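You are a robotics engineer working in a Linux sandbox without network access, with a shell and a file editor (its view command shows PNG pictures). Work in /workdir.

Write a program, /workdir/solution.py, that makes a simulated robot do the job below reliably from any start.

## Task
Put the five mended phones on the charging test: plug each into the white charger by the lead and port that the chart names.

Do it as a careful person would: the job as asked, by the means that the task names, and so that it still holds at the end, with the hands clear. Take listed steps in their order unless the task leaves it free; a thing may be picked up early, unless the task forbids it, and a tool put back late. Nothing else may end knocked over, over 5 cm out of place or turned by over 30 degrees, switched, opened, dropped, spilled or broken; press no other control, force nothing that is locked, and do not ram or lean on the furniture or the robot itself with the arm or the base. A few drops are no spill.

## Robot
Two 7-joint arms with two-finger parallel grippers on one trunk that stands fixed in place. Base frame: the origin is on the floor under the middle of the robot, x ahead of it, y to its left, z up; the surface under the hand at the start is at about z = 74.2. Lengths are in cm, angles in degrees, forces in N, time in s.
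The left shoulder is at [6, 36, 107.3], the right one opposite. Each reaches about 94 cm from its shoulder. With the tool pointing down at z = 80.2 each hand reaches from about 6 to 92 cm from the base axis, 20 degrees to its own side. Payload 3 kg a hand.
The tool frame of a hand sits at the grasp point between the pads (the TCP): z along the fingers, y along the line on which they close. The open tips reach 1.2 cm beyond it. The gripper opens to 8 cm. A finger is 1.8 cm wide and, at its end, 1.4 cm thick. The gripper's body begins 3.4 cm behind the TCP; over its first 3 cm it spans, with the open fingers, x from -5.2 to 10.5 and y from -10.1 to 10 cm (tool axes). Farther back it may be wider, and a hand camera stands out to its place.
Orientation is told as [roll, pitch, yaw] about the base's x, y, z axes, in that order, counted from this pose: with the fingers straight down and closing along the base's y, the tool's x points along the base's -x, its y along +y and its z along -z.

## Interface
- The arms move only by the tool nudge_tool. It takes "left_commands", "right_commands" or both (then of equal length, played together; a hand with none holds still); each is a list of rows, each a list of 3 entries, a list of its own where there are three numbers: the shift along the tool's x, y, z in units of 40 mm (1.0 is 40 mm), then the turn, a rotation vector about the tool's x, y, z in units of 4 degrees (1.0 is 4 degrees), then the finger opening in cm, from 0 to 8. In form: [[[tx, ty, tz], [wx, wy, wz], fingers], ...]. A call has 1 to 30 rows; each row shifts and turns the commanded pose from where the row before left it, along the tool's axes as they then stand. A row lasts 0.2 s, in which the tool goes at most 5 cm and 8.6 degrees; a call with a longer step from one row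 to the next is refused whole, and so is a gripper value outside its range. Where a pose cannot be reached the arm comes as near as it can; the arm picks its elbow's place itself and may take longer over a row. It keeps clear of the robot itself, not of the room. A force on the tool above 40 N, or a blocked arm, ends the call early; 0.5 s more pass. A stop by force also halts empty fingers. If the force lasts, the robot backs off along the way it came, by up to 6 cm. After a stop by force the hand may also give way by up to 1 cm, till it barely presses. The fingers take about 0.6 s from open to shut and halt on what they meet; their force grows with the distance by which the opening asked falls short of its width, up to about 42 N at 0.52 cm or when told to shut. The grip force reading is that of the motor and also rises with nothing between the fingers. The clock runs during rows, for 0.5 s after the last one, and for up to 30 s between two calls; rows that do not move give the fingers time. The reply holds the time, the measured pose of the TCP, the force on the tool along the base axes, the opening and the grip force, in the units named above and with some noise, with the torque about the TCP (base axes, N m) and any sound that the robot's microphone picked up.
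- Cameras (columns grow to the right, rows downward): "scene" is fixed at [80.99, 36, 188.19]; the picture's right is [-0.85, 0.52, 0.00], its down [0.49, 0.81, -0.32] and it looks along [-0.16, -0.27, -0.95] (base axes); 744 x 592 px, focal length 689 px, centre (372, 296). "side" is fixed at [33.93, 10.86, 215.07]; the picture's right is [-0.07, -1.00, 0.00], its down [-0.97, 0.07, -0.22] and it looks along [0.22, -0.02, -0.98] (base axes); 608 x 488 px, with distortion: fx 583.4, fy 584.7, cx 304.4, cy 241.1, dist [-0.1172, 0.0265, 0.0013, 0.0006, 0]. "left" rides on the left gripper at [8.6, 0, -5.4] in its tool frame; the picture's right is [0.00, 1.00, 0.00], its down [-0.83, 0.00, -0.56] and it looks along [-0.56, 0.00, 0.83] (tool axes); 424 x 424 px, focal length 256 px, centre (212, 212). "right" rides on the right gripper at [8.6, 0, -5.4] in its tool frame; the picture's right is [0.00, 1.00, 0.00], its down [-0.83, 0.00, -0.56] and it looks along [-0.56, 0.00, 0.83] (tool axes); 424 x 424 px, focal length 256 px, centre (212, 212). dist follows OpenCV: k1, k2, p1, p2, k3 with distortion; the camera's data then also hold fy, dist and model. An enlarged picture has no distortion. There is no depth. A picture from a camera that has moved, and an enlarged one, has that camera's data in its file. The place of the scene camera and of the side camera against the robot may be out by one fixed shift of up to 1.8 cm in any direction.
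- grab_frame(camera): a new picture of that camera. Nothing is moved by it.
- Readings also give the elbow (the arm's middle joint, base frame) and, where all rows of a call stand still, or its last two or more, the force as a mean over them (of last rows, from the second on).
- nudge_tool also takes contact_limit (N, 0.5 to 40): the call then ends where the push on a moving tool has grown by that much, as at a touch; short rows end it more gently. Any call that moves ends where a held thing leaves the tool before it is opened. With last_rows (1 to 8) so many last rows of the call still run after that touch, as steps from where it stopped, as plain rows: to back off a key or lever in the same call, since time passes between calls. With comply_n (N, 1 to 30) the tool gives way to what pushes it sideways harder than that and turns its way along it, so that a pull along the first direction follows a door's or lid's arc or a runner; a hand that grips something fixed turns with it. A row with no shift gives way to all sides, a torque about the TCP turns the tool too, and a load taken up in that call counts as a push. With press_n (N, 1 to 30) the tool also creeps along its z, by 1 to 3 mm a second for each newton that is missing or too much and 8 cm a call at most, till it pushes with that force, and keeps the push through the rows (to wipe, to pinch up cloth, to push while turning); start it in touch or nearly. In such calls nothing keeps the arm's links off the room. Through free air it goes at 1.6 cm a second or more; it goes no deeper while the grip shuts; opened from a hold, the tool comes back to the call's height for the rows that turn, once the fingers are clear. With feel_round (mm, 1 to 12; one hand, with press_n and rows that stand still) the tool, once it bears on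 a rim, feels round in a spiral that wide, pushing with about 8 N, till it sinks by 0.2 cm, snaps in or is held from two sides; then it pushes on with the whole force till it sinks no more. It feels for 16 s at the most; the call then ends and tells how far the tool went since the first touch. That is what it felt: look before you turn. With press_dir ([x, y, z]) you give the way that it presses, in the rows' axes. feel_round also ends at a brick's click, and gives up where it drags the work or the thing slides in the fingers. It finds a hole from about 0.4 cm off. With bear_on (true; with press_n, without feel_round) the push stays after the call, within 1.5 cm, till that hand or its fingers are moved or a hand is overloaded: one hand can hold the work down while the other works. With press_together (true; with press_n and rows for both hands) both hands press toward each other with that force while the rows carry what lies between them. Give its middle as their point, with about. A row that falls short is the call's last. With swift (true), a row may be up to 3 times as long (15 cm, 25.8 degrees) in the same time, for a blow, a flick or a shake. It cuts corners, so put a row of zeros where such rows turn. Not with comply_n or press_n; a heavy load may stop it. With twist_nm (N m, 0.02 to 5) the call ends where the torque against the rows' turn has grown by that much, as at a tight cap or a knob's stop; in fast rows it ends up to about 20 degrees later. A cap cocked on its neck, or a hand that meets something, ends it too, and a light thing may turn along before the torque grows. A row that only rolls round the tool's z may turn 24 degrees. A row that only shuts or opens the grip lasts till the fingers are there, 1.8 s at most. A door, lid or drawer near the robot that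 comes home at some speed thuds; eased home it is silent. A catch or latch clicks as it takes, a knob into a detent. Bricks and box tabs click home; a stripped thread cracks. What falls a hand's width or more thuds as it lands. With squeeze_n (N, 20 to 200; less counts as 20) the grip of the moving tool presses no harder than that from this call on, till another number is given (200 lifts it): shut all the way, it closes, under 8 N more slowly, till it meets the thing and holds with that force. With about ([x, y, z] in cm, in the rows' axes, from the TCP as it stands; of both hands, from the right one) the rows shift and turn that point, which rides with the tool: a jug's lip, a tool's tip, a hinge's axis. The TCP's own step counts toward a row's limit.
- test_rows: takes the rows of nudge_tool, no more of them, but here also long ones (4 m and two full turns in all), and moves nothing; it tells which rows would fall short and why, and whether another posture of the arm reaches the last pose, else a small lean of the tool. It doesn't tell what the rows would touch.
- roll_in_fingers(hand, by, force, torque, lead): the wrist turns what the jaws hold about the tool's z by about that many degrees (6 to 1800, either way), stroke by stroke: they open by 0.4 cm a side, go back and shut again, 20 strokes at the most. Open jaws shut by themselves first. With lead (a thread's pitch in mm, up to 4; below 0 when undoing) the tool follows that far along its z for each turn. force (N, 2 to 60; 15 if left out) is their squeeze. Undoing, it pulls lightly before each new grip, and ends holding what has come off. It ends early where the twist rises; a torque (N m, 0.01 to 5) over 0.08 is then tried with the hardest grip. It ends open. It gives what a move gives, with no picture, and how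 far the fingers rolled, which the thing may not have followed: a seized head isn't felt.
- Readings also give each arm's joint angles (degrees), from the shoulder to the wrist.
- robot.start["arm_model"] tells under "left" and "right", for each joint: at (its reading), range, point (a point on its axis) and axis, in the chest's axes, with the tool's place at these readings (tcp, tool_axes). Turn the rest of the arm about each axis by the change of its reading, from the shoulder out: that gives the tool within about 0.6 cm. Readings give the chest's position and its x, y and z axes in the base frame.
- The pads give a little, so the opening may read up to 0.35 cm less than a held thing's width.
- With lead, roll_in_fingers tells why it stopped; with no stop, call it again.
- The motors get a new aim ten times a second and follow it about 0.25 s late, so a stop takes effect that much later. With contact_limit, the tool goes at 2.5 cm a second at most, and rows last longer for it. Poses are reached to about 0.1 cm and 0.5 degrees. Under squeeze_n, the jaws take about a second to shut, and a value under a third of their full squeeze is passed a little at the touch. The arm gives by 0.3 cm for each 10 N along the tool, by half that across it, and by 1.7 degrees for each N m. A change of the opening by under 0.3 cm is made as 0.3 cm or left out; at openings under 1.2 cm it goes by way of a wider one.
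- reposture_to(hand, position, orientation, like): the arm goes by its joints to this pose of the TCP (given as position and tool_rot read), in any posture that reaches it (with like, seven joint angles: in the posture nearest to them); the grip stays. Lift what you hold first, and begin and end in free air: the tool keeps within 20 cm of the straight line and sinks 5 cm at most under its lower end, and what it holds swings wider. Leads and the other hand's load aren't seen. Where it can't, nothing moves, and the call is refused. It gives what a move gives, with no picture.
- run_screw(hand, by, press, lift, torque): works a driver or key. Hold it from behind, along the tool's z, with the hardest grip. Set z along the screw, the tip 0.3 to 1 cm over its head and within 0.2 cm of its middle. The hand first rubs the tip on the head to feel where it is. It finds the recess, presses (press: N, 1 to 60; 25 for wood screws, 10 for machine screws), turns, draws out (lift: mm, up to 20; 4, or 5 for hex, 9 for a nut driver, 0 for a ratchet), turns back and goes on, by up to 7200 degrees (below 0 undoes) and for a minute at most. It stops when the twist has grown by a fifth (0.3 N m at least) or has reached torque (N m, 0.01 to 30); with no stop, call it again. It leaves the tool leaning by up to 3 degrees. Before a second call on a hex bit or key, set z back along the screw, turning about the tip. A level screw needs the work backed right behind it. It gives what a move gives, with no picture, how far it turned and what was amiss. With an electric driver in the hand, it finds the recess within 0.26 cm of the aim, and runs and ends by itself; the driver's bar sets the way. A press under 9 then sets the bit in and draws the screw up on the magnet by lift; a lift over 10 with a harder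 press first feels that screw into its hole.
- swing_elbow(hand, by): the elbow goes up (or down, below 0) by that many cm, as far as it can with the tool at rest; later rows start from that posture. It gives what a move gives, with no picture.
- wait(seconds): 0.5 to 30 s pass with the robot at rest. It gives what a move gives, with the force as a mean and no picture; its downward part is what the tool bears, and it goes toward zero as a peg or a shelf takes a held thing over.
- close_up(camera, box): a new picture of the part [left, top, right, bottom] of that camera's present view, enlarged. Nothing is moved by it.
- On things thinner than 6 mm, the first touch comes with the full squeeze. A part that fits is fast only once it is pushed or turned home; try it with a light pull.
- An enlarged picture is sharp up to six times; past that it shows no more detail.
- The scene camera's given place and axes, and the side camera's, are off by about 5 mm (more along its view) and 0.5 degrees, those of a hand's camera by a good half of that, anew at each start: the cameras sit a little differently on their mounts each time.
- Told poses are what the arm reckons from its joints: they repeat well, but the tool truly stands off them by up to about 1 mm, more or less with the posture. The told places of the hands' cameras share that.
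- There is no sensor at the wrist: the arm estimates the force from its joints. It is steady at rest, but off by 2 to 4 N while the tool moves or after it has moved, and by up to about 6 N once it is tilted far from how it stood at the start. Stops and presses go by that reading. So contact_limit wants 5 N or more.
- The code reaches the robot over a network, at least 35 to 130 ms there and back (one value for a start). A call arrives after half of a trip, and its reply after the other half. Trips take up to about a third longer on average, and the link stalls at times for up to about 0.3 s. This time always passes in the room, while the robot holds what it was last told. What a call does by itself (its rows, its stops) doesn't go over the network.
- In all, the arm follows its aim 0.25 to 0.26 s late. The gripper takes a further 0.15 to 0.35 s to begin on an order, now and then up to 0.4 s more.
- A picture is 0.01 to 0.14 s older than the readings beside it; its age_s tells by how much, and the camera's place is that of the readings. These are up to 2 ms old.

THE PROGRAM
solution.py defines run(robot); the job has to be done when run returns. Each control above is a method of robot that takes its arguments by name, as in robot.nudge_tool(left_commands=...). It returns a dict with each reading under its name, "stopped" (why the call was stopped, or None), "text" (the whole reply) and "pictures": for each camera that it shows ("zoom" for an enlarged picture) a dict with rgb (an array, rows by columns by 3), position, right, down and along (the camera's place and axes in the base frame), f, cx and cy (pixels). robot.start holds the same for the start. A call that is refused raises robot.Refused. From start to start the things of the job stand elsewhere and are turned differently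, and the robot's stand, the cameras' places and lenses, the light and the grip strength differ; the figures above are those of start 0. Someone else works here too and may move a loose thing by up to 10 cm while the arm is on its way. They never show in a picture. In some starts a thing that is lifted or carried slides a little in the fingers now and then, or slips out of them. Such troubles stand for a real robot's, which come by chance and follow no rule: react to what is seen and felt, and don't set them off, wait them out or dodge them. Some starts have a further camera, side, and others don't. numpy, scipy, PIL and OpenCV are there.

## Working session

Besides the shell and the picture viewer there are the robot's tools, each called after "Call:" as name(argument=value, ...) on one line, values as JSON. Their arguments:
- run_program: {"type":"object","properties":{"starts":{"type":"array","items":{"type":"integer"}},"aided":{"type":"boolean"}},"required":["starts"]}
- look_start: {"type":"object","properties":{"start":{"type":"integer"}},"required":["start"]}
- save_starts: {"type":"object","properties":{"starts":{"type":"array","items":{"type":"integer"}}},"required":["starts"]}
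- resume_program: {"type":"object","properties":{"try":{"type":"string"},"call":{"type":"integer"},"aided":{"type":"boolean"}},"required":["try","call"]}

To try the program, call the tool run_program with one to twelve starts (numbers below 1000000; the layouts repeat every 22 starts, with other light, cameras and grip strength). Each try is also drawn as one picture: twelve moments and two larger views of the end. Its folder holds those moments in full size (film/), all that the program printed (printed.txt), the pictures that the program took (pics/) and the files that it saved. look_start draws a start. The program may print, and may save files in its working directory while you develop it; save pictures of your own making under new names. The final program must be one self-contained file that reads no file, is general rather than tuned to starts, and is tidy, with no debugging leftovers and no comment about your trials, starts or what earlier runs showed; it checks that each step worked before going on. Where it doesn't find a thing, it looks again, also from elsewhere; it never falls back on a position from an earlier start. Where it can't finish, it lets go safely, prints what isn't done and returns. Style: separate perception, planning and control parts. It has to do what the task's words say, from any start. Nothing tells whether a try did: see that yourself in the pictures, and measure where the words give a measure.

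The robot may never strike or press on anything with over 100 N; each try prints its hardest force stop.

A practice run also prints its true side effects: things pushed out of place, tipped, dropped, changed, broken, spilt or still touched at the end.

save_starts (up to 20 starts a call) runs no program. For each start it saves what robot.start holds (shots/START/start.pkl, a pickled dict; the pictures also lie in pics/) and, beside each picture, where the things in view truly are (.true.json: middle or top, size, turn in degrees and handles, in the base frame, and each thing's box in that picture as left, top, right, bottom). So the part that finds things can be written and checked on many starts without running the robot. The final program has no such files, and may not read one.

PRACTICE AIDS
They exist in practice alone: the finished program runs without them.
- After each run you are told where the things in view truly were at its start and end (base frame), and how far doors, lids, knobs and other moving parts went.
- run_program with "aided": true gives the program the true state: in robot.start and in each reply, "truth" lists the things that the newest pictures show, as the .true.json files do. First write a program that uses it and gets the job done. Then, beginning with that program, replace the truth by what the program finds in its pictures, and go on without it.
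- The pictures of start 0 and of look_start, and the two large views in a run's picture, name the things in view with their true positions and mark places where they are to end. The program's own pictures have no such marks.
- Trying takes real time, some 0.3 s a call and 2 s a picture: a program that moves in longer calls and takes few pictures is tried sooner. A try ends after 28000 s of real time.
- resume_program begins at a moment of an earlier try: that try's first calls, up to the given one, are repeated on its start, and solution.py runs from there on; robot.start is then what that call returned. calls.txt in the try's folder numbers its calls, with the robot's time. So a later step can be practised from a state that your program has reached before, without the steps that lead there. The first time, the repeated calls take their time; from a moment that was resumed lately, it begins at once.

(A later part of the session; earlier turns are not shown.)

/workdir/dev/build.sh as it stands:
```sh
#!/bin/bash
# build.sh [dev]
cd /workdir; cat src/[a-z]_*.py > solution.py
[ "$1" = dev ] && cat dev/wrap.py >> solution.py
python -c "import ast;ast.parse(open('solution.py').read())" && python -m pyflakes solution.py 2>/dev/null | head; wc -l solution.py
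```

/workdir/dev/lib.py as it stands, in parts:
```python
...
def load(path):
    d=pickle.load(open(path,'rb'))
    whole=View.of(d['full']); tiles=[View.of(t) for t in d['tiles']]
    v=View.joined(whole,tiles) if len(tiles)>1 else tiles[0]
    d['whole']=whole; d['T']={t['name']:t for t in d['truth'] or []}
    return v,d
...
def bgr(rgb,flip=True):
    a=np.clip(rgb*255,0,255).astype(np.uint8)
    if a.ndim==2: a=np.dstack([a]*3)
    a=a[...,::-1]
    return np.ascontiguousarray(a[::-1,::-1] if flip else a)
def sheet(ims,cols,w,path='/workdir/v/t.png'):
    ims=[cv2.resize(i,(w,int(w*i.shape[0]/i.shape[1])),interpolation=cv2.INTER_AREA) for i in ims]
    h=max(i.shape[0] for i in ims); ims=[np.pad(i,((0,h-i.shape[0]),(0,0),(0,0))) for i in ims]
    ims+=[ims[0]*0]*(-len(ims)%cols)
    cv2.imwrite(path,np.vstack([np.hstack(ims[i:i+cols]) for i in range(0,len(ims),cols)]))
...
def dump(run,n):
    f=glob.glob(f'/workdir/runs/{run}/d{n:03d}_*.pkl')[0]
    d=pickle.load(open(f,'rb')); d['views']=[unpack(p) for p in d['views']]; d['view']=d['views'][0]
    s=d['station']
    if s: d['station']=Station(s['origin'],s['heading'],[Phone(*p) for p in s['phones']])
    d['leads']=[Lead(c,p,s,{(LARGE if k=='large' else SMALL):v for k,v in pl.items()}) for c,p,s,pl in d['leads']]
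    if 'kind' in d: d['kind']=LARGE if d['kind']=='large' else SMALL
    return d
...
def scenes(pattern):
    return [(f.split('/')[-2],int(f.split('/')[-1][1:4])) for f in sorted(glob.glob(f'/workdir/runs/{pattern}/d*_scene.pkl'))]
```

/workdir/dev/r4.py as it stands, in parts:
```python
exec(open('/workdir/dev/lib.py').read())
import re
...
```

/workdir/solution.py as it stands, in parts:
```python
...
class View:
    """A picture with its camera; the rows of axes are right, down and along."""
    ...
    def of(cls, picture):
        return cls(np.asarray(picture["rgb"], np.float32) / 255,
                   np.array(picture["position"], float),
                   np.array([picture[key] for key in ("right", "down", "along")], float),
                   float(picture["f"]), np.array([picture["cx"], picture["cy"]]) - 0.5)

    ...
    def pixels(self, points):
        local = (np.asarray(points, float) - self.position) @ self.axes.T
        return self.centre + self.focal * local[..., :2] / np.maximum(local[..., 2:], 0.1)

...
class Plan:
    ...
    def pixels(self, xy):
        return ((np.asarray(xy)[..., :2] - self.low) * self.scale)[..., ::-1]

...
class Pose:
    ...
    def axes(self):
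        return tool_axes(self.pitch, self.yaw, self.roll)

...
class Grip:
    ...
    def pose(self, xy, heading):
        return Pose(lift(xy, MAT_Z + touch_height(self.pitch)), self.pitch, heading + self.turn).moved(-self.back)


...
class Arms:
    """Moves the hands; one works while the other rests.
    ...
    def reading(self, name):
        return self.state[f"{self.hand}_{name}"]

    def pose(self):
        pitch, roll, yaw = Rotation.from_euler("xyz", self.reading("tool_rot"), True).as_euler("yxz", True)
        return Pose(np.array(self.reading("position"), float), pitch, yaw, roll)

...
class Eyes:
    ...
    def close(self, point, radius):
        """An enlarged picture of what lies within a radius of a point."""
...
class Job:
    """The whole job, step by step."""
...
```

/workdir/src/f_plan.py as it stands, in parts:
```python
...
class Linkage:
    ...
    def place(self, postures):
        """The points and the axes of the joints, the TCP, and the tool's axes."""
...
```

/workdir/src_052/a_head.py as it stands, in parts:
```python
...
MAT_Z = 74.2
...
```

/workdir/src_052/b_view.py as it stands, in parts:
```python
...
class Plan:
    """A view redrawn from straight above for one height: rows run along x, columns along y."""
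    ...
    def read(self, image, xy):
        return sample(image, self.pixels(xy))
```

Call:
resume_program(try="052_start126", call=133, aided=true)

```text
start 126: the program ran to its end; ended at 375 s after 73 calls; force stops 0; side effects: none; picture: runs/054_start126/film.png
truly, at the start (base frame, cm): green lead middle [70.0, 37.2, 74.4]; large green plug middle [64.6, 28.2, 74.6], turned 161.0 degrees; oval green plug middle [68.8, 26.8, 74.5], turned 161.0 degrees; red lead middle [48.4, 34.7, 74.2]; large red plug middle [48.2, 24.3, 74.4], turned -169.0 degrees; small red plug middle [52.5, 25.1, 74.3], turned -169.0 degrees; yellow lead middle [53.4, 15.2, 74.3]; large yellow plug middle [56.7, 25.2, 74.6], turned -30.0 degrees; oval yellow plug middle [60.5, 23.0, 74.5], turned -30.0 degrees; white lead middle [63.9, 0.4, 74.5]; large white plug middle [63.7, 9.8, 74.6], turned 7.0 degrees; small white plug middle [68.1, 10.3, 74.5], turned 7.0 degrees; blue lead middle [62.8, -11.0, 74.4]; large blue plug middle [66.3, -1.2, 74.6], turned -32.0 degrees; oval blue plug middle [70.0, -3.5, 74.5], turned -32.0 degrees; mended phone middle [82.5, 29.2, 80.0], turned -90.0 degrees
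truly, at the end (base frame, cm): green lead middle [70.0, 37.2, 74.4]; large green plug middle [64.6, 28.2, 74.6], turned 161.0 degrees; oval green plug middle [68.8, 26.8, 74.5], turned 161.0 degrees; red lead middle [48.4, 34.7, 74.2]; large red plug middle [48.2, 24.3, 74.4], turned -169.0 degrees; small red plug middle [52.5, 25.1, 74.3], turned -169.0 degrees; yellow lead middle [54.5, 17.0, 74.6]; large yellow plug middle [69.8, 21.2, 76.4], turned -90.0 degrees; oval yellow plug middle [46.5, 3.1, 74.3], turned 161.0 degrees; white lead middle [55.0, 7.2, 74.6]; large white plug middle [69.8, 6.8, 76.4], turned -90.0 degrees; small white plug middle [46.8, -4.6, 74.3], turned -180.0 degrees; blue lead middle [62.8, -11.0, 74.4]; large blue plug middle [66.3, -1.2, 74.6], turned -32.0 degrees; oval blue plug middle [70.0, -3.5, 74.5], turned -32.0 degrees
resumed 235.0 233.1
Not done: the large plug of the lead for phone 1 from the left.
Not done: the large plug of the lead for phone 2 from the left.
Not done: the large plug of the lead for phone 5 from the left.
Not done: the small plug of the lead for phone 1 from the left.
Not done: the small plug of the lead for phone 2 from the left.
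Not done: the small plug of the lead for phone 3 from the left.
Not done: the small plug of the lead for phone 4 from the left.
Not done: the small plug of the lead for phone 5 from the left.
```

Call:
resume_program(try="046_start83", call=255, aided=true)

```text
start 83: the program ran to its end; ended at 699 s after 68 calls; force stops 0; side effects: none; picture: runs/055_start83/film.png
truly, at the start (base frame, cm): green lead middle [66.0, 38.5, 74.5]; large green plug middle [68.4, 28.2, 74.6], turned -154.0 degrees; oval green plug middle [72.3, 30.2, 74.5], turned -154.0 degrees; red lead middle [63.4, 37.7, 74.6]; large red plug middle [57.1, 29.3, 74.4], turned 155.0 degrees; small red plug middle [61.0, 27.6, 74.6], turned 153.0 degrees; yellow lead middle [68.6, 4.4, 74.4]; large yellow plug middle [64.5, 14.1, 74.6], turned 11.0 degrees; oval yellow plug middle [68.9, 14.9, 74.5], turned 11.0 degrees; white lead middle [64.1, -14.5, 74.5]; large white plug middle [63.4, -3.8, 74.6], turned -8.0 degrees; small white plug middle [67.5, -4.9, 74.6], turned -8.0 degrees; blue lead middle [66.4, -8.4, 74.5]; large blue plug middle [65.4, 2.1, 74.6], turned -7.0 degrees; oval blue plug middle [69.7, 1.5, 74.6], turned -6.0 degrees; main board middle [67.5, -29.3, 75.6], turned -90.0 degrees
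truly, at the end (base frame, cm): green lead middle [59.3, 29.3, 74.6]; large green plug middle [68.9, 32.3, 74.6], turned -88.0 degrees; oval green plug middle [67.9, 33.9, 74.5], turned -70.0 degrees; red lead middle [60.6, 16.6, 74.7]; large red plug middle [74.7, 10.4, 76.4], turned -90.0 degrees; small red plug middle [61.0, 29.8, 74.6], turned -50.0 degrees; yellow lead middle [59.6, 18.7, 74.6]; large yellow plug middle [74.8, 21.2, 76.4], turned -90.0 degrees; oval yellow plug middle [52.8, 5.4, 74.3], turned 169.0 degrees; white lead middle [59.2, 10.5, 74.9]; large white plug middle [74.8, 6.8, 76.4], turned -90.0 degrees; small white plug middle [44.8, 4.3, 74.3], turned 126.0 degrees; blue lead middle [60.8, 6.5, 74.9]; large blue plug middle [74.8, 14.0, 76.4], turned 90.0 degrees; oval blue plug middle [45.0, 1.0, 74.3], turned -75.0 degrees
resumed 576.4 574.8
Not done: the large plug of the lead for phone 1 from the left.
Not done: the small plug of the lead for phone 1 from the left.
Not done: the small plug of the lead for phone 2 from the left.
Not done: the small plug of the lead for phone 3 from the left.
Not done: the small plug of the lead for phone 4 from the left.
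Not done: the small plug of the lead for phone 5 from the left.
```

```bash
cd /workdir; for r in 053_start116 054_start126 055_start83; do cut -c1-190 runs/$r/log.txt | grep -vE "ORDERS|  port|  aim|swing"; done; cat > dev/last.py <<'E'
exec(open('/workdir/dev/lib.py').read())
ims=[]
for run in sys.argv[1:]:
    run,_,n=run.partition(':'); n=int(n) if n else scenes(run)[-1][1]
    d=dump(run,n); st=d['station']; c=st.place(np.array([48,48,-4,-4]),np.array([-36,36,-36,36]))
    i=bgr(Plan(d['view'],MAT_Z+.5,c.min(axis=0),c.max(axis=0),9).rgb); cv2.putText(i,f'{run}:{n}',(5,20),0,.6,(0,255,255),2); ims.append(i)
sheet(ims,3,600)
E
OMP_NUM_THREADS=1 python dev/last.py 053_start116 054_start126 055_start83
```

```text
[24 548s] SCENE d001 gL(17,28,2|0.99) gS(34,31,126|0.87) rS(16,19,73|0.99) yS(29,-8,-144|0.98) wS(16,-21,-44|1.00) bL(12,-9,107|0.97) bS(-) !true [ 8.2 -7.8] z74.5 t90 cpu5.1
[24 548s] STEP green large left cost 22.04 cord 0.0 at [16.98, 28.3] pitch/turn/head -15.0 0.0 2 goal None way [([35.0, 17.0], -28), ([23.0, 11.0], -28)]
[30 566s]   grip 1.52 35.8
[43 621s]   held d004 [0.05, 0.12] up -1.5 roll -13.0 score 0.95 true [-0.06, 0.15] up 0
[47 634s]   seat True off [0.06, -0.04, -0.15] pushes 1.14s
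[48 638s]   home 1.50s [73.89, 7.74, 77.22]
[64 649s] SCENE d006 gS(32,11,123|0.99) rS(16,19,74|0.99) yS(29,-8,-144|0.99) wS(16,-21,-44|1.00) bL(12,-10,108|0.97) bS(-) !true [ 8.2 -7.8] z74.5 t90 cpu5.2
[65 658s] END real 78 cpu 17 elbow 17.3
[24 256s] SCENE d001 gL(12,15,-111|0.98) gS(7,13,-107|0.98) rL(28,11,-78|0.99) rS(24,12,-79|0.99) yS(30,-10,-109|0.98) wL(17,-6,12|1.00) wS(37,-22,-80|0.87) bL(10,-15,57|0.96) bS(6,-18,55|0.
[24 256s] STEP white large left cost 8.67 cord 0.0 at [17.32, -6.11] pitch/turn/head -15.0 0.0 12 goal None way [([33.0, -23.0], 35), ([22.0, -16.0], 35)]
[30 274s]   grip 1.52 27.8
[43 330s]   held d004 [0.1, -0.02] up -1.5 roll 1.0 score 0.44 true [-0.04, 0.11] up -10
[48 341s]   held d005 [0.06, 0.14] up -11.0 roll 0.0 score 0.8 true [-0.03, 0.16] up -10
[52 350s]   seat True off [0.12, -0.03, -0.03] pushes 1.08s
[53 354s]   home 1.50s [68.76, 6.75, 77.18]
[69 365s] SCENE d007 gL(12,15,-112|0.98) gS(7,13,-108|0.98) rL(28,11,-79|0.99) rS(24,12,-79|0.99) yS(30,-10,-109|0.98) wS(29,-18,-90|0.89) bL(10,-15,58|0.95) bS(6,-17,56|0.87) cpu6.2
[70 374s] END real 90 cpu 20 elbow 33.3
[24 597s] SCENE d001 gL(12,18,2|0.89) gS(-) !true [13.2 19.7] z74.5 t90 rS(20,15,37|0.99) yS(28,-8,-102|0.98) wS(36,-10,-143|0.92) bL(16,-24,-7|0.97) bS(35,-28,-126|0.88) !ERR 0.3 37 cpu5.4
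[24 597s] STEP blue large left cost 18.97 cord 0.0 at [15.6, -24.18] pitch/turn/head -15.0 0.0 -7 goal None way [([31.0, -19.0], 42), ([21.0, -10.0], 42)]
[30 615s]   grip 1.55 31.4
[43 667s]   held d004 [-0.03, -0.08] up -0.5 roll 2.0 score 0.93 true [-0.11, -0.01] up 1
[47 677s]   seat True off [0.05, 0.02, -0.05] pushes 1.15s
[48 680s]   home 1.49s [73.99, 13.91, 77.48]
[64 691s] SCENE d006 gL(12,18,1|0.88) gS(-) !true [13.2 19.7] z74.5 t90 rS(20,15,38|0.99) yS(28,-8,-102|0.98) wS(36,-10,-143|0.91) bS(35,-13,-166|0.98) cpu5.1
[65 699s] END real 76 cpu 13 elbow 33.6
```

View /workdir/v/t.png

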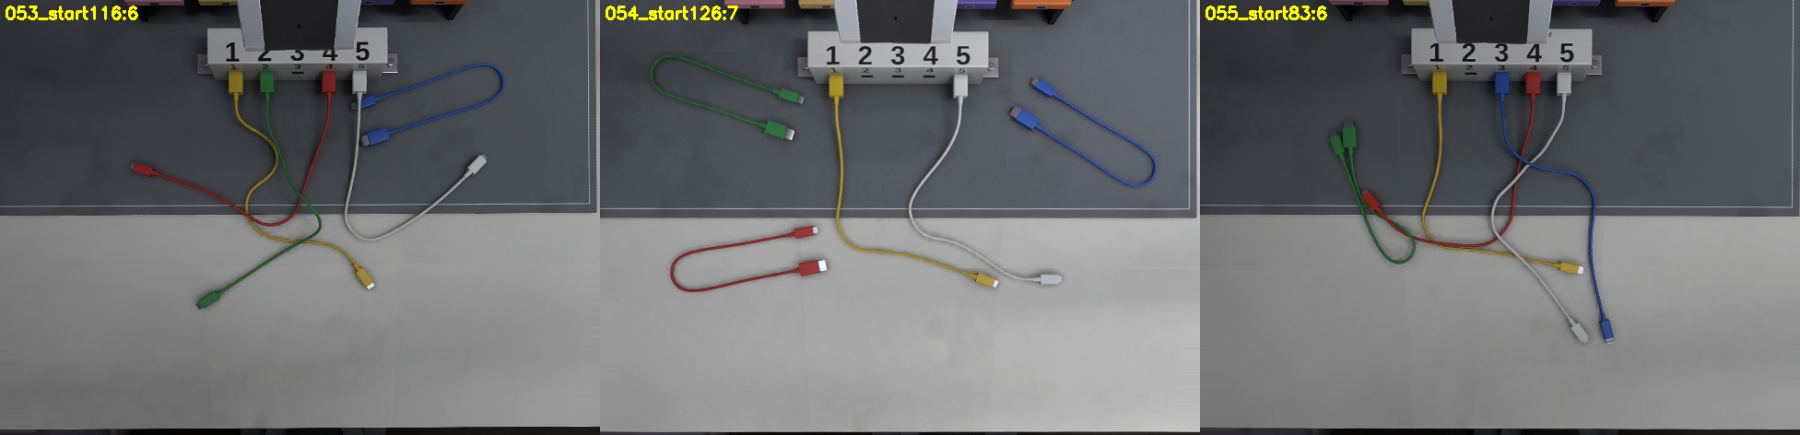

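```bash
cd /workdir; cat > dev/r5.py <<'E'
import glob,pickle,re,numpy as np
wrap=lambda a:(a+180)%360-180
for f in sorted(glob.glob('/workdir/runs/0[456]*/log.txt')):
    run=f.split('/')[-2]
    if run[:3] not in('046','052') and int(run[:3])<56: continue
    L=open(f).read().split('\n')
    for i,l in enumerate(L):
        m=re.search(r'STEP (\w+) large (\w)\w+ cost \S+ cord (\S+) at \[(\S+), (\S+)\] pitch/turn/head (\S+) (\S+) (\S+) goal \(\[(\S+), (\S+)\], (\S+)\) way (.*)',l)
        if not m or m[3]=='0.0': continue
        nx=next((k for k in L[i:] if 'SCENE' in k),None)
        if not nx: continue
        tr='TROUBLE' in '\n'.join(L[i:L.index(nx)])
        n=re.search(r'SCENE d(\d+)',nx)[1]; T=pickle.load(open(f'/workdir/runs/{run}/d{n}_scene.pkl','rb'))['truth']; c=m[1]
        lg=next(t for k,t in T.items() if c in k and 'large' in k); ld=next(t for k,t in T.items() if c in k and 'plug' not in k)
        p=re.search(c[0]+r'L\((\S+),(\S+),(\S+)\|',nx)
        fl=p and abs(wrap(lg['yaw']+90-float(p[3])))>90
        print(run[:3]+'_'+run[9:],n,c[0],m[2],'cord',m[3],'at',round(float(m[4])),round(float(m[5])),'p',m[6][:-2],'t',m[7][:-2],'h',m[8],'->',m[9],m[10],m[11],'way',re.sub(r'\.0|[\[\]() ]','',m[12]),'| L',p and p[3],'FLIP' if fl else '', 'tilt',lg['tilt'],'mid',ld['centre'][2],'TR'*tr)
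E
python dev/r5.py
```

```text
046_101 019 g l cord 6.0 at 8 24 p -15 t 0 h -105 -> 24.0 -25.5 0 way  | L 30  tilt 82 mid 74.5 
046_101 026 b r cord 7.0 at 4 -27 p 0 t 0 h 114 -> 24.7 15.0 0 way  | L -33  tilt 90 mid 74.6 
046_76 027 g l cord 2.0 at 9 22 p -15 t 0 h -87 -> 20.0 25.5 0 way 35,28,-81,32,14,-16 | L -13 FLIP tilt 90 mid 75.7 
046_77 026 b r cord 7.0 at 1 -27 p 0 t 0 h 118 -> 24.7 27.0 0 way  | L -36  tilt 76 mid 74.7 
046_83 015 w l cord 10.0 at 19 -30 p -15 t 180 h 79 -> 27.4 25.5 0 way  | L -44  tilt 91 mid 74.4 
046_83 022 b l cord 2.0 at 16 -17 p -15 t 180 h 83 -> 19.4 -24.0 0 way 36,-27,78,33,-14,18 | L -7 FLIP tilt 89 mid 75.5 
046_83 029 g l cord 11.0 at 25 15 p -15 t 0 h 28 -> 29.0 -15.0 0 way  | L 34 FLIP tilt 87 mid 74.7 
046_83 031 g r cord 4.0 at 22 -4 p -15 t 0 h 32 -> 22.0 -19.5 0 way 37,-27,99,39,-14,39 | L 23  tilt 90 mid 74.7 
046_84 025 g l cord 5.0 at 4 27 p -15 t 0 h -126 -> 23.0 -30.0 0 way  | L None  tilt 75 mid 74.8 
046_85 025 g l cord 3.0 at 6 26 p -15 t 0 h -120 -> 21.0 18.0 0 way 31,27,-123,38,16,-58 | L -32 FLIP tilt 90 mid 75.5 
046_87 024 y r cord 2.0 at 16 -12 p -15 t 0 h 89 -> 20.0 -16.5 0 way 28,-28,137,37,-18,72 | L None  tilt 20 mid 102.2 
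046_87 029 b r cord 2.0 at 6 -24 p -15 t 0 h 89 -> 20.0 -15.0 0 way 28,-28,134,37,-19,74 | L 85  tilt 90 mid 74.4 TR
046_87 038 b r cord 6.0 at 6 -28 p 0 t 0 h 86 -> 25.2 27.0 0 way  | L -30  tilt 90 mid 74.6 
046_91 024 g l cord 4.0 at 3 27 p 0 t 0 h -112 -> 21.7 -15.0 0 way 33,-3,-120,39,-15,-60 | L -34 FLIP tilt 93 mid 74.5 
046_91 031 r r cord 7.0 at 30 11 p 0 t 0 h -54 -> 24.7 -28.5 0 way  | L 31  tilt 90 mid 74.6 
052_111 023 g l cord 2.0 at 3 25 p -15 t 0 h -91 -> 20.0 27.0 0 way 35,28,-74,31,15,-9 | L 16 FLIP tilt 96 mid 74.4 
052_112 026 w r cord 3.0 at 27 -16 p 0 t 0 h 94 -> 19.2 -12.0 0 way 21,-28,152,33,-22,97 | L -16  tilt 86 mid 74.6 
052_116 020 g l cord 2.0 at 6 25 p -15 t 0 h -99 -> 20.0 28.5 0 way 35,28,-67,29,15,-2 | L 2 FLIP tilt 90 mid 75.6 
052_116 027 b r cord 19.0 at 4 -22 p -15 t 180 h -90 -> 36.4 -30.0 0 way  | L 41 FLIP tilt 90 mid 74.4 
052_116 029 b r cord 3.0 at 25 -20 p -15 t 0 h 49 -> 19.5 -15.0 0 way 36,-14,-71,32,-26,-11 | L -2  tilt 90 mid 74.8 
052_116 104 g l cord 9.0 at 26 11 p -15 t 0 h -176 -> 27.0 -24.0 0 way  | L None  tilt 90 mid 75.8 TR
052_116 109 g l cord 4.0 at 31 12 p 0 t 0 h 152 -> 21.7 -21.5 -40 way 28,1,-120,35,-10,-80 | L None  tilt 90 mid 75.8 TR
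052_116 114 g l cord 13.0 at 22 11 p -15 t 180 h 149 -> 30.4 -24.0 0 way  | L 46  tilt 94 mid 74.9 
052_116 116 g l cord 9.0 at 25 -22 p -15 t 0 h 54 -> 39.3 22.6 40 way  | L -53 FLIP tilt 92 mid 75.1 
052_117 024 g l cord 2.0 at 6 25 p 0 t 0 h -91 -> 19.7 15.0 0 way 16,30,-173,29,28,-118 | L 3  tilt 90 mid 74.3 
052_118 026 g l cord 4.0 at 4 24 p -15 t 0 h -106 -> 22.0 -15.0 1 way 34,5,-107,38,-8,-67 | L 35  tilt 90 mid 74.4 
052_119 025 g l cord 2.0 at 10 21 p -15 t 0 h -69 -> 18.5 15.0 0 way 31,28,-110,36,15,-55 | L 34  tilt 83 mid 74.4 
052_122 020 g l cord 2.0 at 4 24 p -15 t 0 h -83 -> 20.0 15.0 0 way 23,29,-155,35,24,-95 | L 22  tilt 81 mid 74.6 
052_122 027 b r cord 4.0 at 6 -24 p -15 t 0 h 98 -> 22.0 -21.0 0 way 35,-27,102,38,-14,37 | L 25 FLIP tilt 90 mid 74.4 
052_125 027 g l cord 2.0 at 9 26 p -15 t 0 h -101 -> 20.0 28.5 0 way 35,28,-67,29,15,-2 | L 3 FLIP tilt 90 mid 75.7 
052_126 043 w r cord 2.0 at 21 -4 p 0 t 0 h -33 -> 18.2 -10.5 0 way 37,-15,75,33,-2,20 | L 5  tilt 76 mid 74.7 
052_126 069 w l cord 10.0 at 16 1 p 0 t 0 h -112 -> 27.7 -27.0 0 way  | L -98 FLIP tilt 89 mid 74.6 
052_126 071 w l cord 9.0 at 21 23 p -15 t 0 h -91 -> 27.0 -10.5 0 way  | L None  tilt 89 mid 74.6 TR
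052_126 074 w l cord 17.0 at 21 31 p -15 t 0 h -90 -> 35.0 -12.0 0 way  | L -99 FLIP tilt 89 mid 74.6 TR
052_126 076 w l cord 13.0 at 21 27 p -15 t 0 h -90 -> 31.0 -10.5 0 way  | L -97 FLIP tilt 89 mid 74.6 TR
052_131 024 y r cord 2.0 at 15 -11 p -15 t 0 h 90 -> 20.0 -15.0 0 way 28,-28,134,37,-19,74 | L -19  tilt 90 mid 74.3 
052_131 031 b r cord 2.0 at 6 -24 p -15 t 0 h 91 -> 20.0 -15.0 0 way 28,-28,134,37,-19,74 | L -32  tilt 88 mid 74.3 
052_87 022 y r cord 2.0 at 16 -10 p -15 t 0 h 93 -> 20.0 -15.0 0 way 28,-28,134,37,-19,74 | L -27  tilt 82 mid 74.4 
052_87 029 b r cord 2.0 at 6 -24 p -15 t 0 h 89 -> 20.0 -15.0 0 way 28,-28,134,37,-19,74 | L -28  tilt 87 mid 74.3 
```

```bash
cd /workdir; grep -n "STEP green large" runs/052_start116/log.txt | head -2 | cut -c1-200; grep SCENE runs/052_start116/log.txt | sed -n 5p | cut -c1-40; dev/build.sh dev; python dev/mkres.py 1 052_start116:18
cat >> solution.py <<'E'
_IM=[]
def _shot(j,tag):
    p=j.arms.pose(); r=j.arms.robot.grab_frame(camera='scene'); v=View.of(r['pictures']['scene']); x,y=v.pixels(p.position-[0,0,2])
    a=j.eyes.close(p.position+p.axes@np.array([0,0,1.5]),5).rgb
    T={k:(t['centre'],t['yaw'],t['tilt']) for k,t in _T.items() if 'green' in k}
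    print(tag,p.position.round(1),round(p.yaw),j.arms.reading('opening'),T); _IM.append(cv2.resize((np.clip(a,0,1)*255).astype(np.uint8)[::-1,::-1,::-1],(300,300)))
    ims=_IM+[_IM[0]*0]*(-len(_IM)%5); cv2.imwrite('seq.png',np.vstack([np.hstack(ims[i:i+5]) for i in range(0,len(ims),5)]))
_c=Job.carry
def _cc(j,step,pose):
    if not _IM: _shot(j,'grasp')
    _c(j,step,pose); _shot(j,'carry')
Job.carry=_cc
_e=Arms.ease_to
def _ee(a,*k):
    r=_e(a,*k)
    if _IM: _shot(_JOB[0],'ease')
    return r
Arms.ease_to=_ee
E
```

```text
35:[199 431s] STEP green large left cost 34.85 cord 2.0 at [5.88, 25.32] pitch/turn/head -15.0 0.0 -99 goal ([20.0, 28.5], 0) way [([35.0, 28.0], -67), ([29.0, 15.0], -2)]
39:[233 522s] STEP green large left cost 20.29 cord 0.0 at [17.02, 28.28] pitch/turn/head -15.0 0.0 2 goal None way [([21.0, 24.0], -98), ([23.0, 11.0], -63)]
[199 431s] SCENE d018 gL(7,21,-104|0.97)
2269 solution.py
052_start116 call 199 t 431.0
```

Call:
resume_program(try="052_start116", call=199, aided=true)

```text
start 116: the program ran to its end; ended at 476 s after 36 calls; force stops 0; side effects: ct green lead is still touched; picture: runs/056_start116/film.png
truly, at the start (base frame, cm): green lead middle [78.2, 34.2, 74.4]; large green plug middle [74.0, 24.6, 74.6], turned 169.0 degrees; oval green plug middle [78.4, 23.8, 74.5], turned 169.0 degrees; red lead middle [69.9, 26.6, 74.4]; large red plug middle [63.1, 18.7, 74.6], turned 152.0 degrees; small red plug middle [67.0, 16.7, 74.5], turned 152.0 degrees; yellow lead middle [63.8, -4.4, 74.5]; large yellow plug middle [59.2, 4.5, 74.6], turned -6.0 degrees; oval yellow plug middle [63.5, 4.0, 74.5], turned -6.0 degrees; white lead middle [58.0, -20.3, 74.3]; large white plug middle [58.5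, -9.9, 74.5], turned -15.0 degrees; small white plug middle [62.7, -11.1, 74.5], turned -15.0 degrees; blue lead middle [73.6, -14.3, 74.4]; large blue plug middle [68.3, -5.2, 74.6], turned 18.0 degrees; oval blue plug middle [72.5, -3.9, 74.5], turned 18.0 degrees; mended phone middle [87.5, -11.2, 80.0], turned -90.0 degrees
truly, at the end (base frame, cm): green lead middle [78.2, 34.2, 74.4]; large green plug middle [74.0, 24.6, 74.6], turned 169.0 degrees; oval green plug middle [78.4, 23.8, 74.5], turned 169.0 degrees; red lead middle [62.9, 8.0, 74.8]; large red plug middle [74.7, 0.4, 76.4], turned -90.0 degrees; small red plug middle [64.7, 22.9, 74.5], turned -18.0 degrees; yellow lead middle [61.2, 6.4, 74.6]; large yellow plug middle [74.7, 11.2, 76.4], turned -90.0 degrees; oval yellow plug middle [51.2, -4.2, 74.3], turned 125.0 degrees; white lead middle [61.8, -6.3, 74.7]; large white plug middle [74.8, -3.2, 76.4], turned -90.0 degrees; small white plug middle [65.2, -17.8, 74.5], turned -134.0 degrees; blue lead middle [73.6, -14.3, 74.4]; large blue plug middle [68.3, -5.2, 74.6], turned 18.0 degrees; oval blue plug middle [72.5, -3.9, 74.5], turned 18.0 degrees; mended phone middle [87.5, 19.2, 80.0], turned -90.0 degrees
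resumed 433.2 431.0
from(j.over_station(19.5,0,37,22),3,0.0),j.station,j.leads); return r
  File "solution.py", line 2085, in work
    self.carry_out(step)
    ~~~~~~~~~~~~~~^^^^^^
  File "solution.py", line 2179, in _co
    try: _C0(s,step)
         ~~~^^^^^^^^
  File "solution.py", line 2025, in carry_out
    self.haul(step)
    ~~~~~~~~~^^^^^^
  File "solution.py", line 1831, in haul
    self.carry(step, pose)
    ~~~~~~~~~~^^^^^^^^^^^^
  File "solution.py", line 2300, in _cc
    if not _IM: _shot(j,'grasp')
                ~~~~~^^^^^^^^^^^
  File "solution.py", line 2295, in _shot
    T={k:(t['centre'],t['yaw'],t['tilt']) for k,t in _T.items() if 'green' in k}
                      ~^^^^^^^
KeyError: 'yaw'
```

View /workdir/runs/056_start116/seq.png

```text
The path /workdir/runs/056_start116/seq.png does not exist. Please provide a valid path.
```

```bash
cd /workdir; sed -i "s/T={k:(t\['centre'\],t\['yaw'\],t\['tilt'\]) for k,t in _T.items() if 'green' in k}/T=[(t['centre'],t.get('yaw'),t.get('tilt')) for k,t in _T.items() if 'green' in k and 'large' in k]/" solution.py; tail -14 solution.py | head -6
```

```text
    T=[(t['centre'],t.get('yaw'),t.get('tilt')) for k,t in _T.items() if 'green' in k and 'large' in k]
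    print(tag,p.position.round(1),round(p.yaw),j.arms.reading('opening'),T); _IM.append(cv2.resize((np.clip(a,0,1)*255).astype(np.uint8)[::-1,::-1,::-1],(300,300)))
    ims=_IM+[_IM[0]*0]*(-len(_IM)%5); cv2.imwrite('seq.png',np.vstack([np.hstack(ims[i:i+5]) for i in range(0,len(ims),5)]))
_c=Job.carry
def _cc(j,step,pose):
    if not _IM: _shot(j,'grasp')
```

Call:
resume_program(try="052_start116", call=199, aided=true)

```text
start 116: the program ran to its end; ended at 558 s after 84 calls; force stops 0; side effects: none; picture: runs/057_start116/film.png
truly, at the start (base frame, cm): green lead middle [78.2, 34.2, 74.4]; large green plug middle [74.0, 24.6, 74.6], turned 169.0 degrees; oval green plug middle [78.4, 23.8, 74.5], turned 169.0 degrees; red lead middle [69.9, 26.6, 74.4]; large red plug middle [63.1, 18.7, 74.6], turned 152.0 degrees; small red plug middle [67.0, 16.7, 74.5], turned 152.0 degrees; yellow lead middle [63.8, -4.4, 74.5]; large yellow plug middle [59.2, 4.5, 74.6], turned -6.0 degrees; oval yellow plug middle [63.5, 4.0, 74.5], turned -6.0 degrees; white lead middle [58.0, -20.3, 74.3]; large white plug middle [58.5, -9.9, 74.5], turned -15.0 degrees; small white plug middle [62.7, -11.1, 74.5], turned -15.0 degrees; blue lead middle [73.6, -14.3, 74.4]; large blue plug middle [68.3, -5.2, 74.6], turned 18.0 degrees; oval blue plug middle [72.5, -3.9, 74.5], turned 18.0 degrees; mended phone middle [87.5, -11.2, 80.0], turned -90.0 degrees
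truly, at the end (base frame, cm): green lead middle [54.2, 27.5, 75.4]; large green plug middle [63.7, 32.9, 74.7], turned 99.0 degrees; oval green plug middle [45.9, 34.9, 74.6], turned -137.0 degrees; red lead middle [62.9, 8.0, 74.8]; large red plug middle [74.7, 0.4, 76.4], turned -90.0 degrees; small red plug middle [64.7, 22.9, 74.5], turned -18.0 degrees; yellow lead middle [61.2, 6.4, 74.6]; large yellow plug middle [74.7, 11.2, 76.4], turned -90.0 degrees; oval yellow plug middle [51.2, -4.2, 74.3], turned 125.0 degrees; white lead middle [61.8, -6.3, 74.7]; large white plug middle [74.8, -3.2, 76.4], turned -90.0 degrees; small white plug middle [65.2, -17.8, 74.5], turned -134.0 degrees; blue lead middle [73.6, -14.3, 74.4]; large blue plug middle [68.3, -5.2, 74.6], turned 18.0 degrees; oval blue plug middle [72.5, -3.9, 74.5], turned 18.0 degrees
resumed 433.2 431.0
grasp [74.9 29.4 75.6] -100 0.22 [([74.0, 24.6, 74.6], 170.0, 90)]
carry [72.6 29.5 84.1] -100 0.22 [([71.6, 24.8, 81.9], -177.0, 73)]
carry [ 72.5  29.5 114. ] -100 0.22 [([71.3, 25.1, 111.2], -154.0, 65)]
carry [ 45.8  31.3 114. ] -67 0.22 [([47.3, 27.0, 111.2], -122.0, 64)]
carry [ 45.8  31.3 110.2] -67 0.22 [([47.3, 27.0, 107.4], -121.0, 64)]
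carry [51.1 18.8 92.1] -1 0.19 [([55.5, 18.5, 88.8], -53.0, 59)]
carry [62.4 32.4 80.6] 0 0.19 [([66.8, 31.6, 77.4], -11.0, 62)]
ease [60.6 32.4 76.2] 0 0.19 [([65.4, 31.2, 74.9], 74.0, 90)]
ease [60.6 32.3 75.8] 0 0.19 [([65.4, 31.4, 74.7], 78.0, 94)]
ease [60.5 32.3 79.1] 0 0.19 [([64.9, 31.3, 76.0], 18.0, 61)]
ease [60.5 32.3 80. ] 0 1.4 [([63.7, 32.9, 74.7], 99.0, 90)]
Not done: the large plug of the lead for phone 1 from the left.
Not done: the large plug of the lead for phone 5 from the left.
Not done: the small plug of the lead for phone 1 from the left.
Not done: the small plug of the lead for phone 2 from the left.
Not done: the small plug of the lead for phone 3 from the left.
Not done: the small plug of the lead for phone 4 from the left.
Not done: the small plug of the lead for phone 5 from the left.
```

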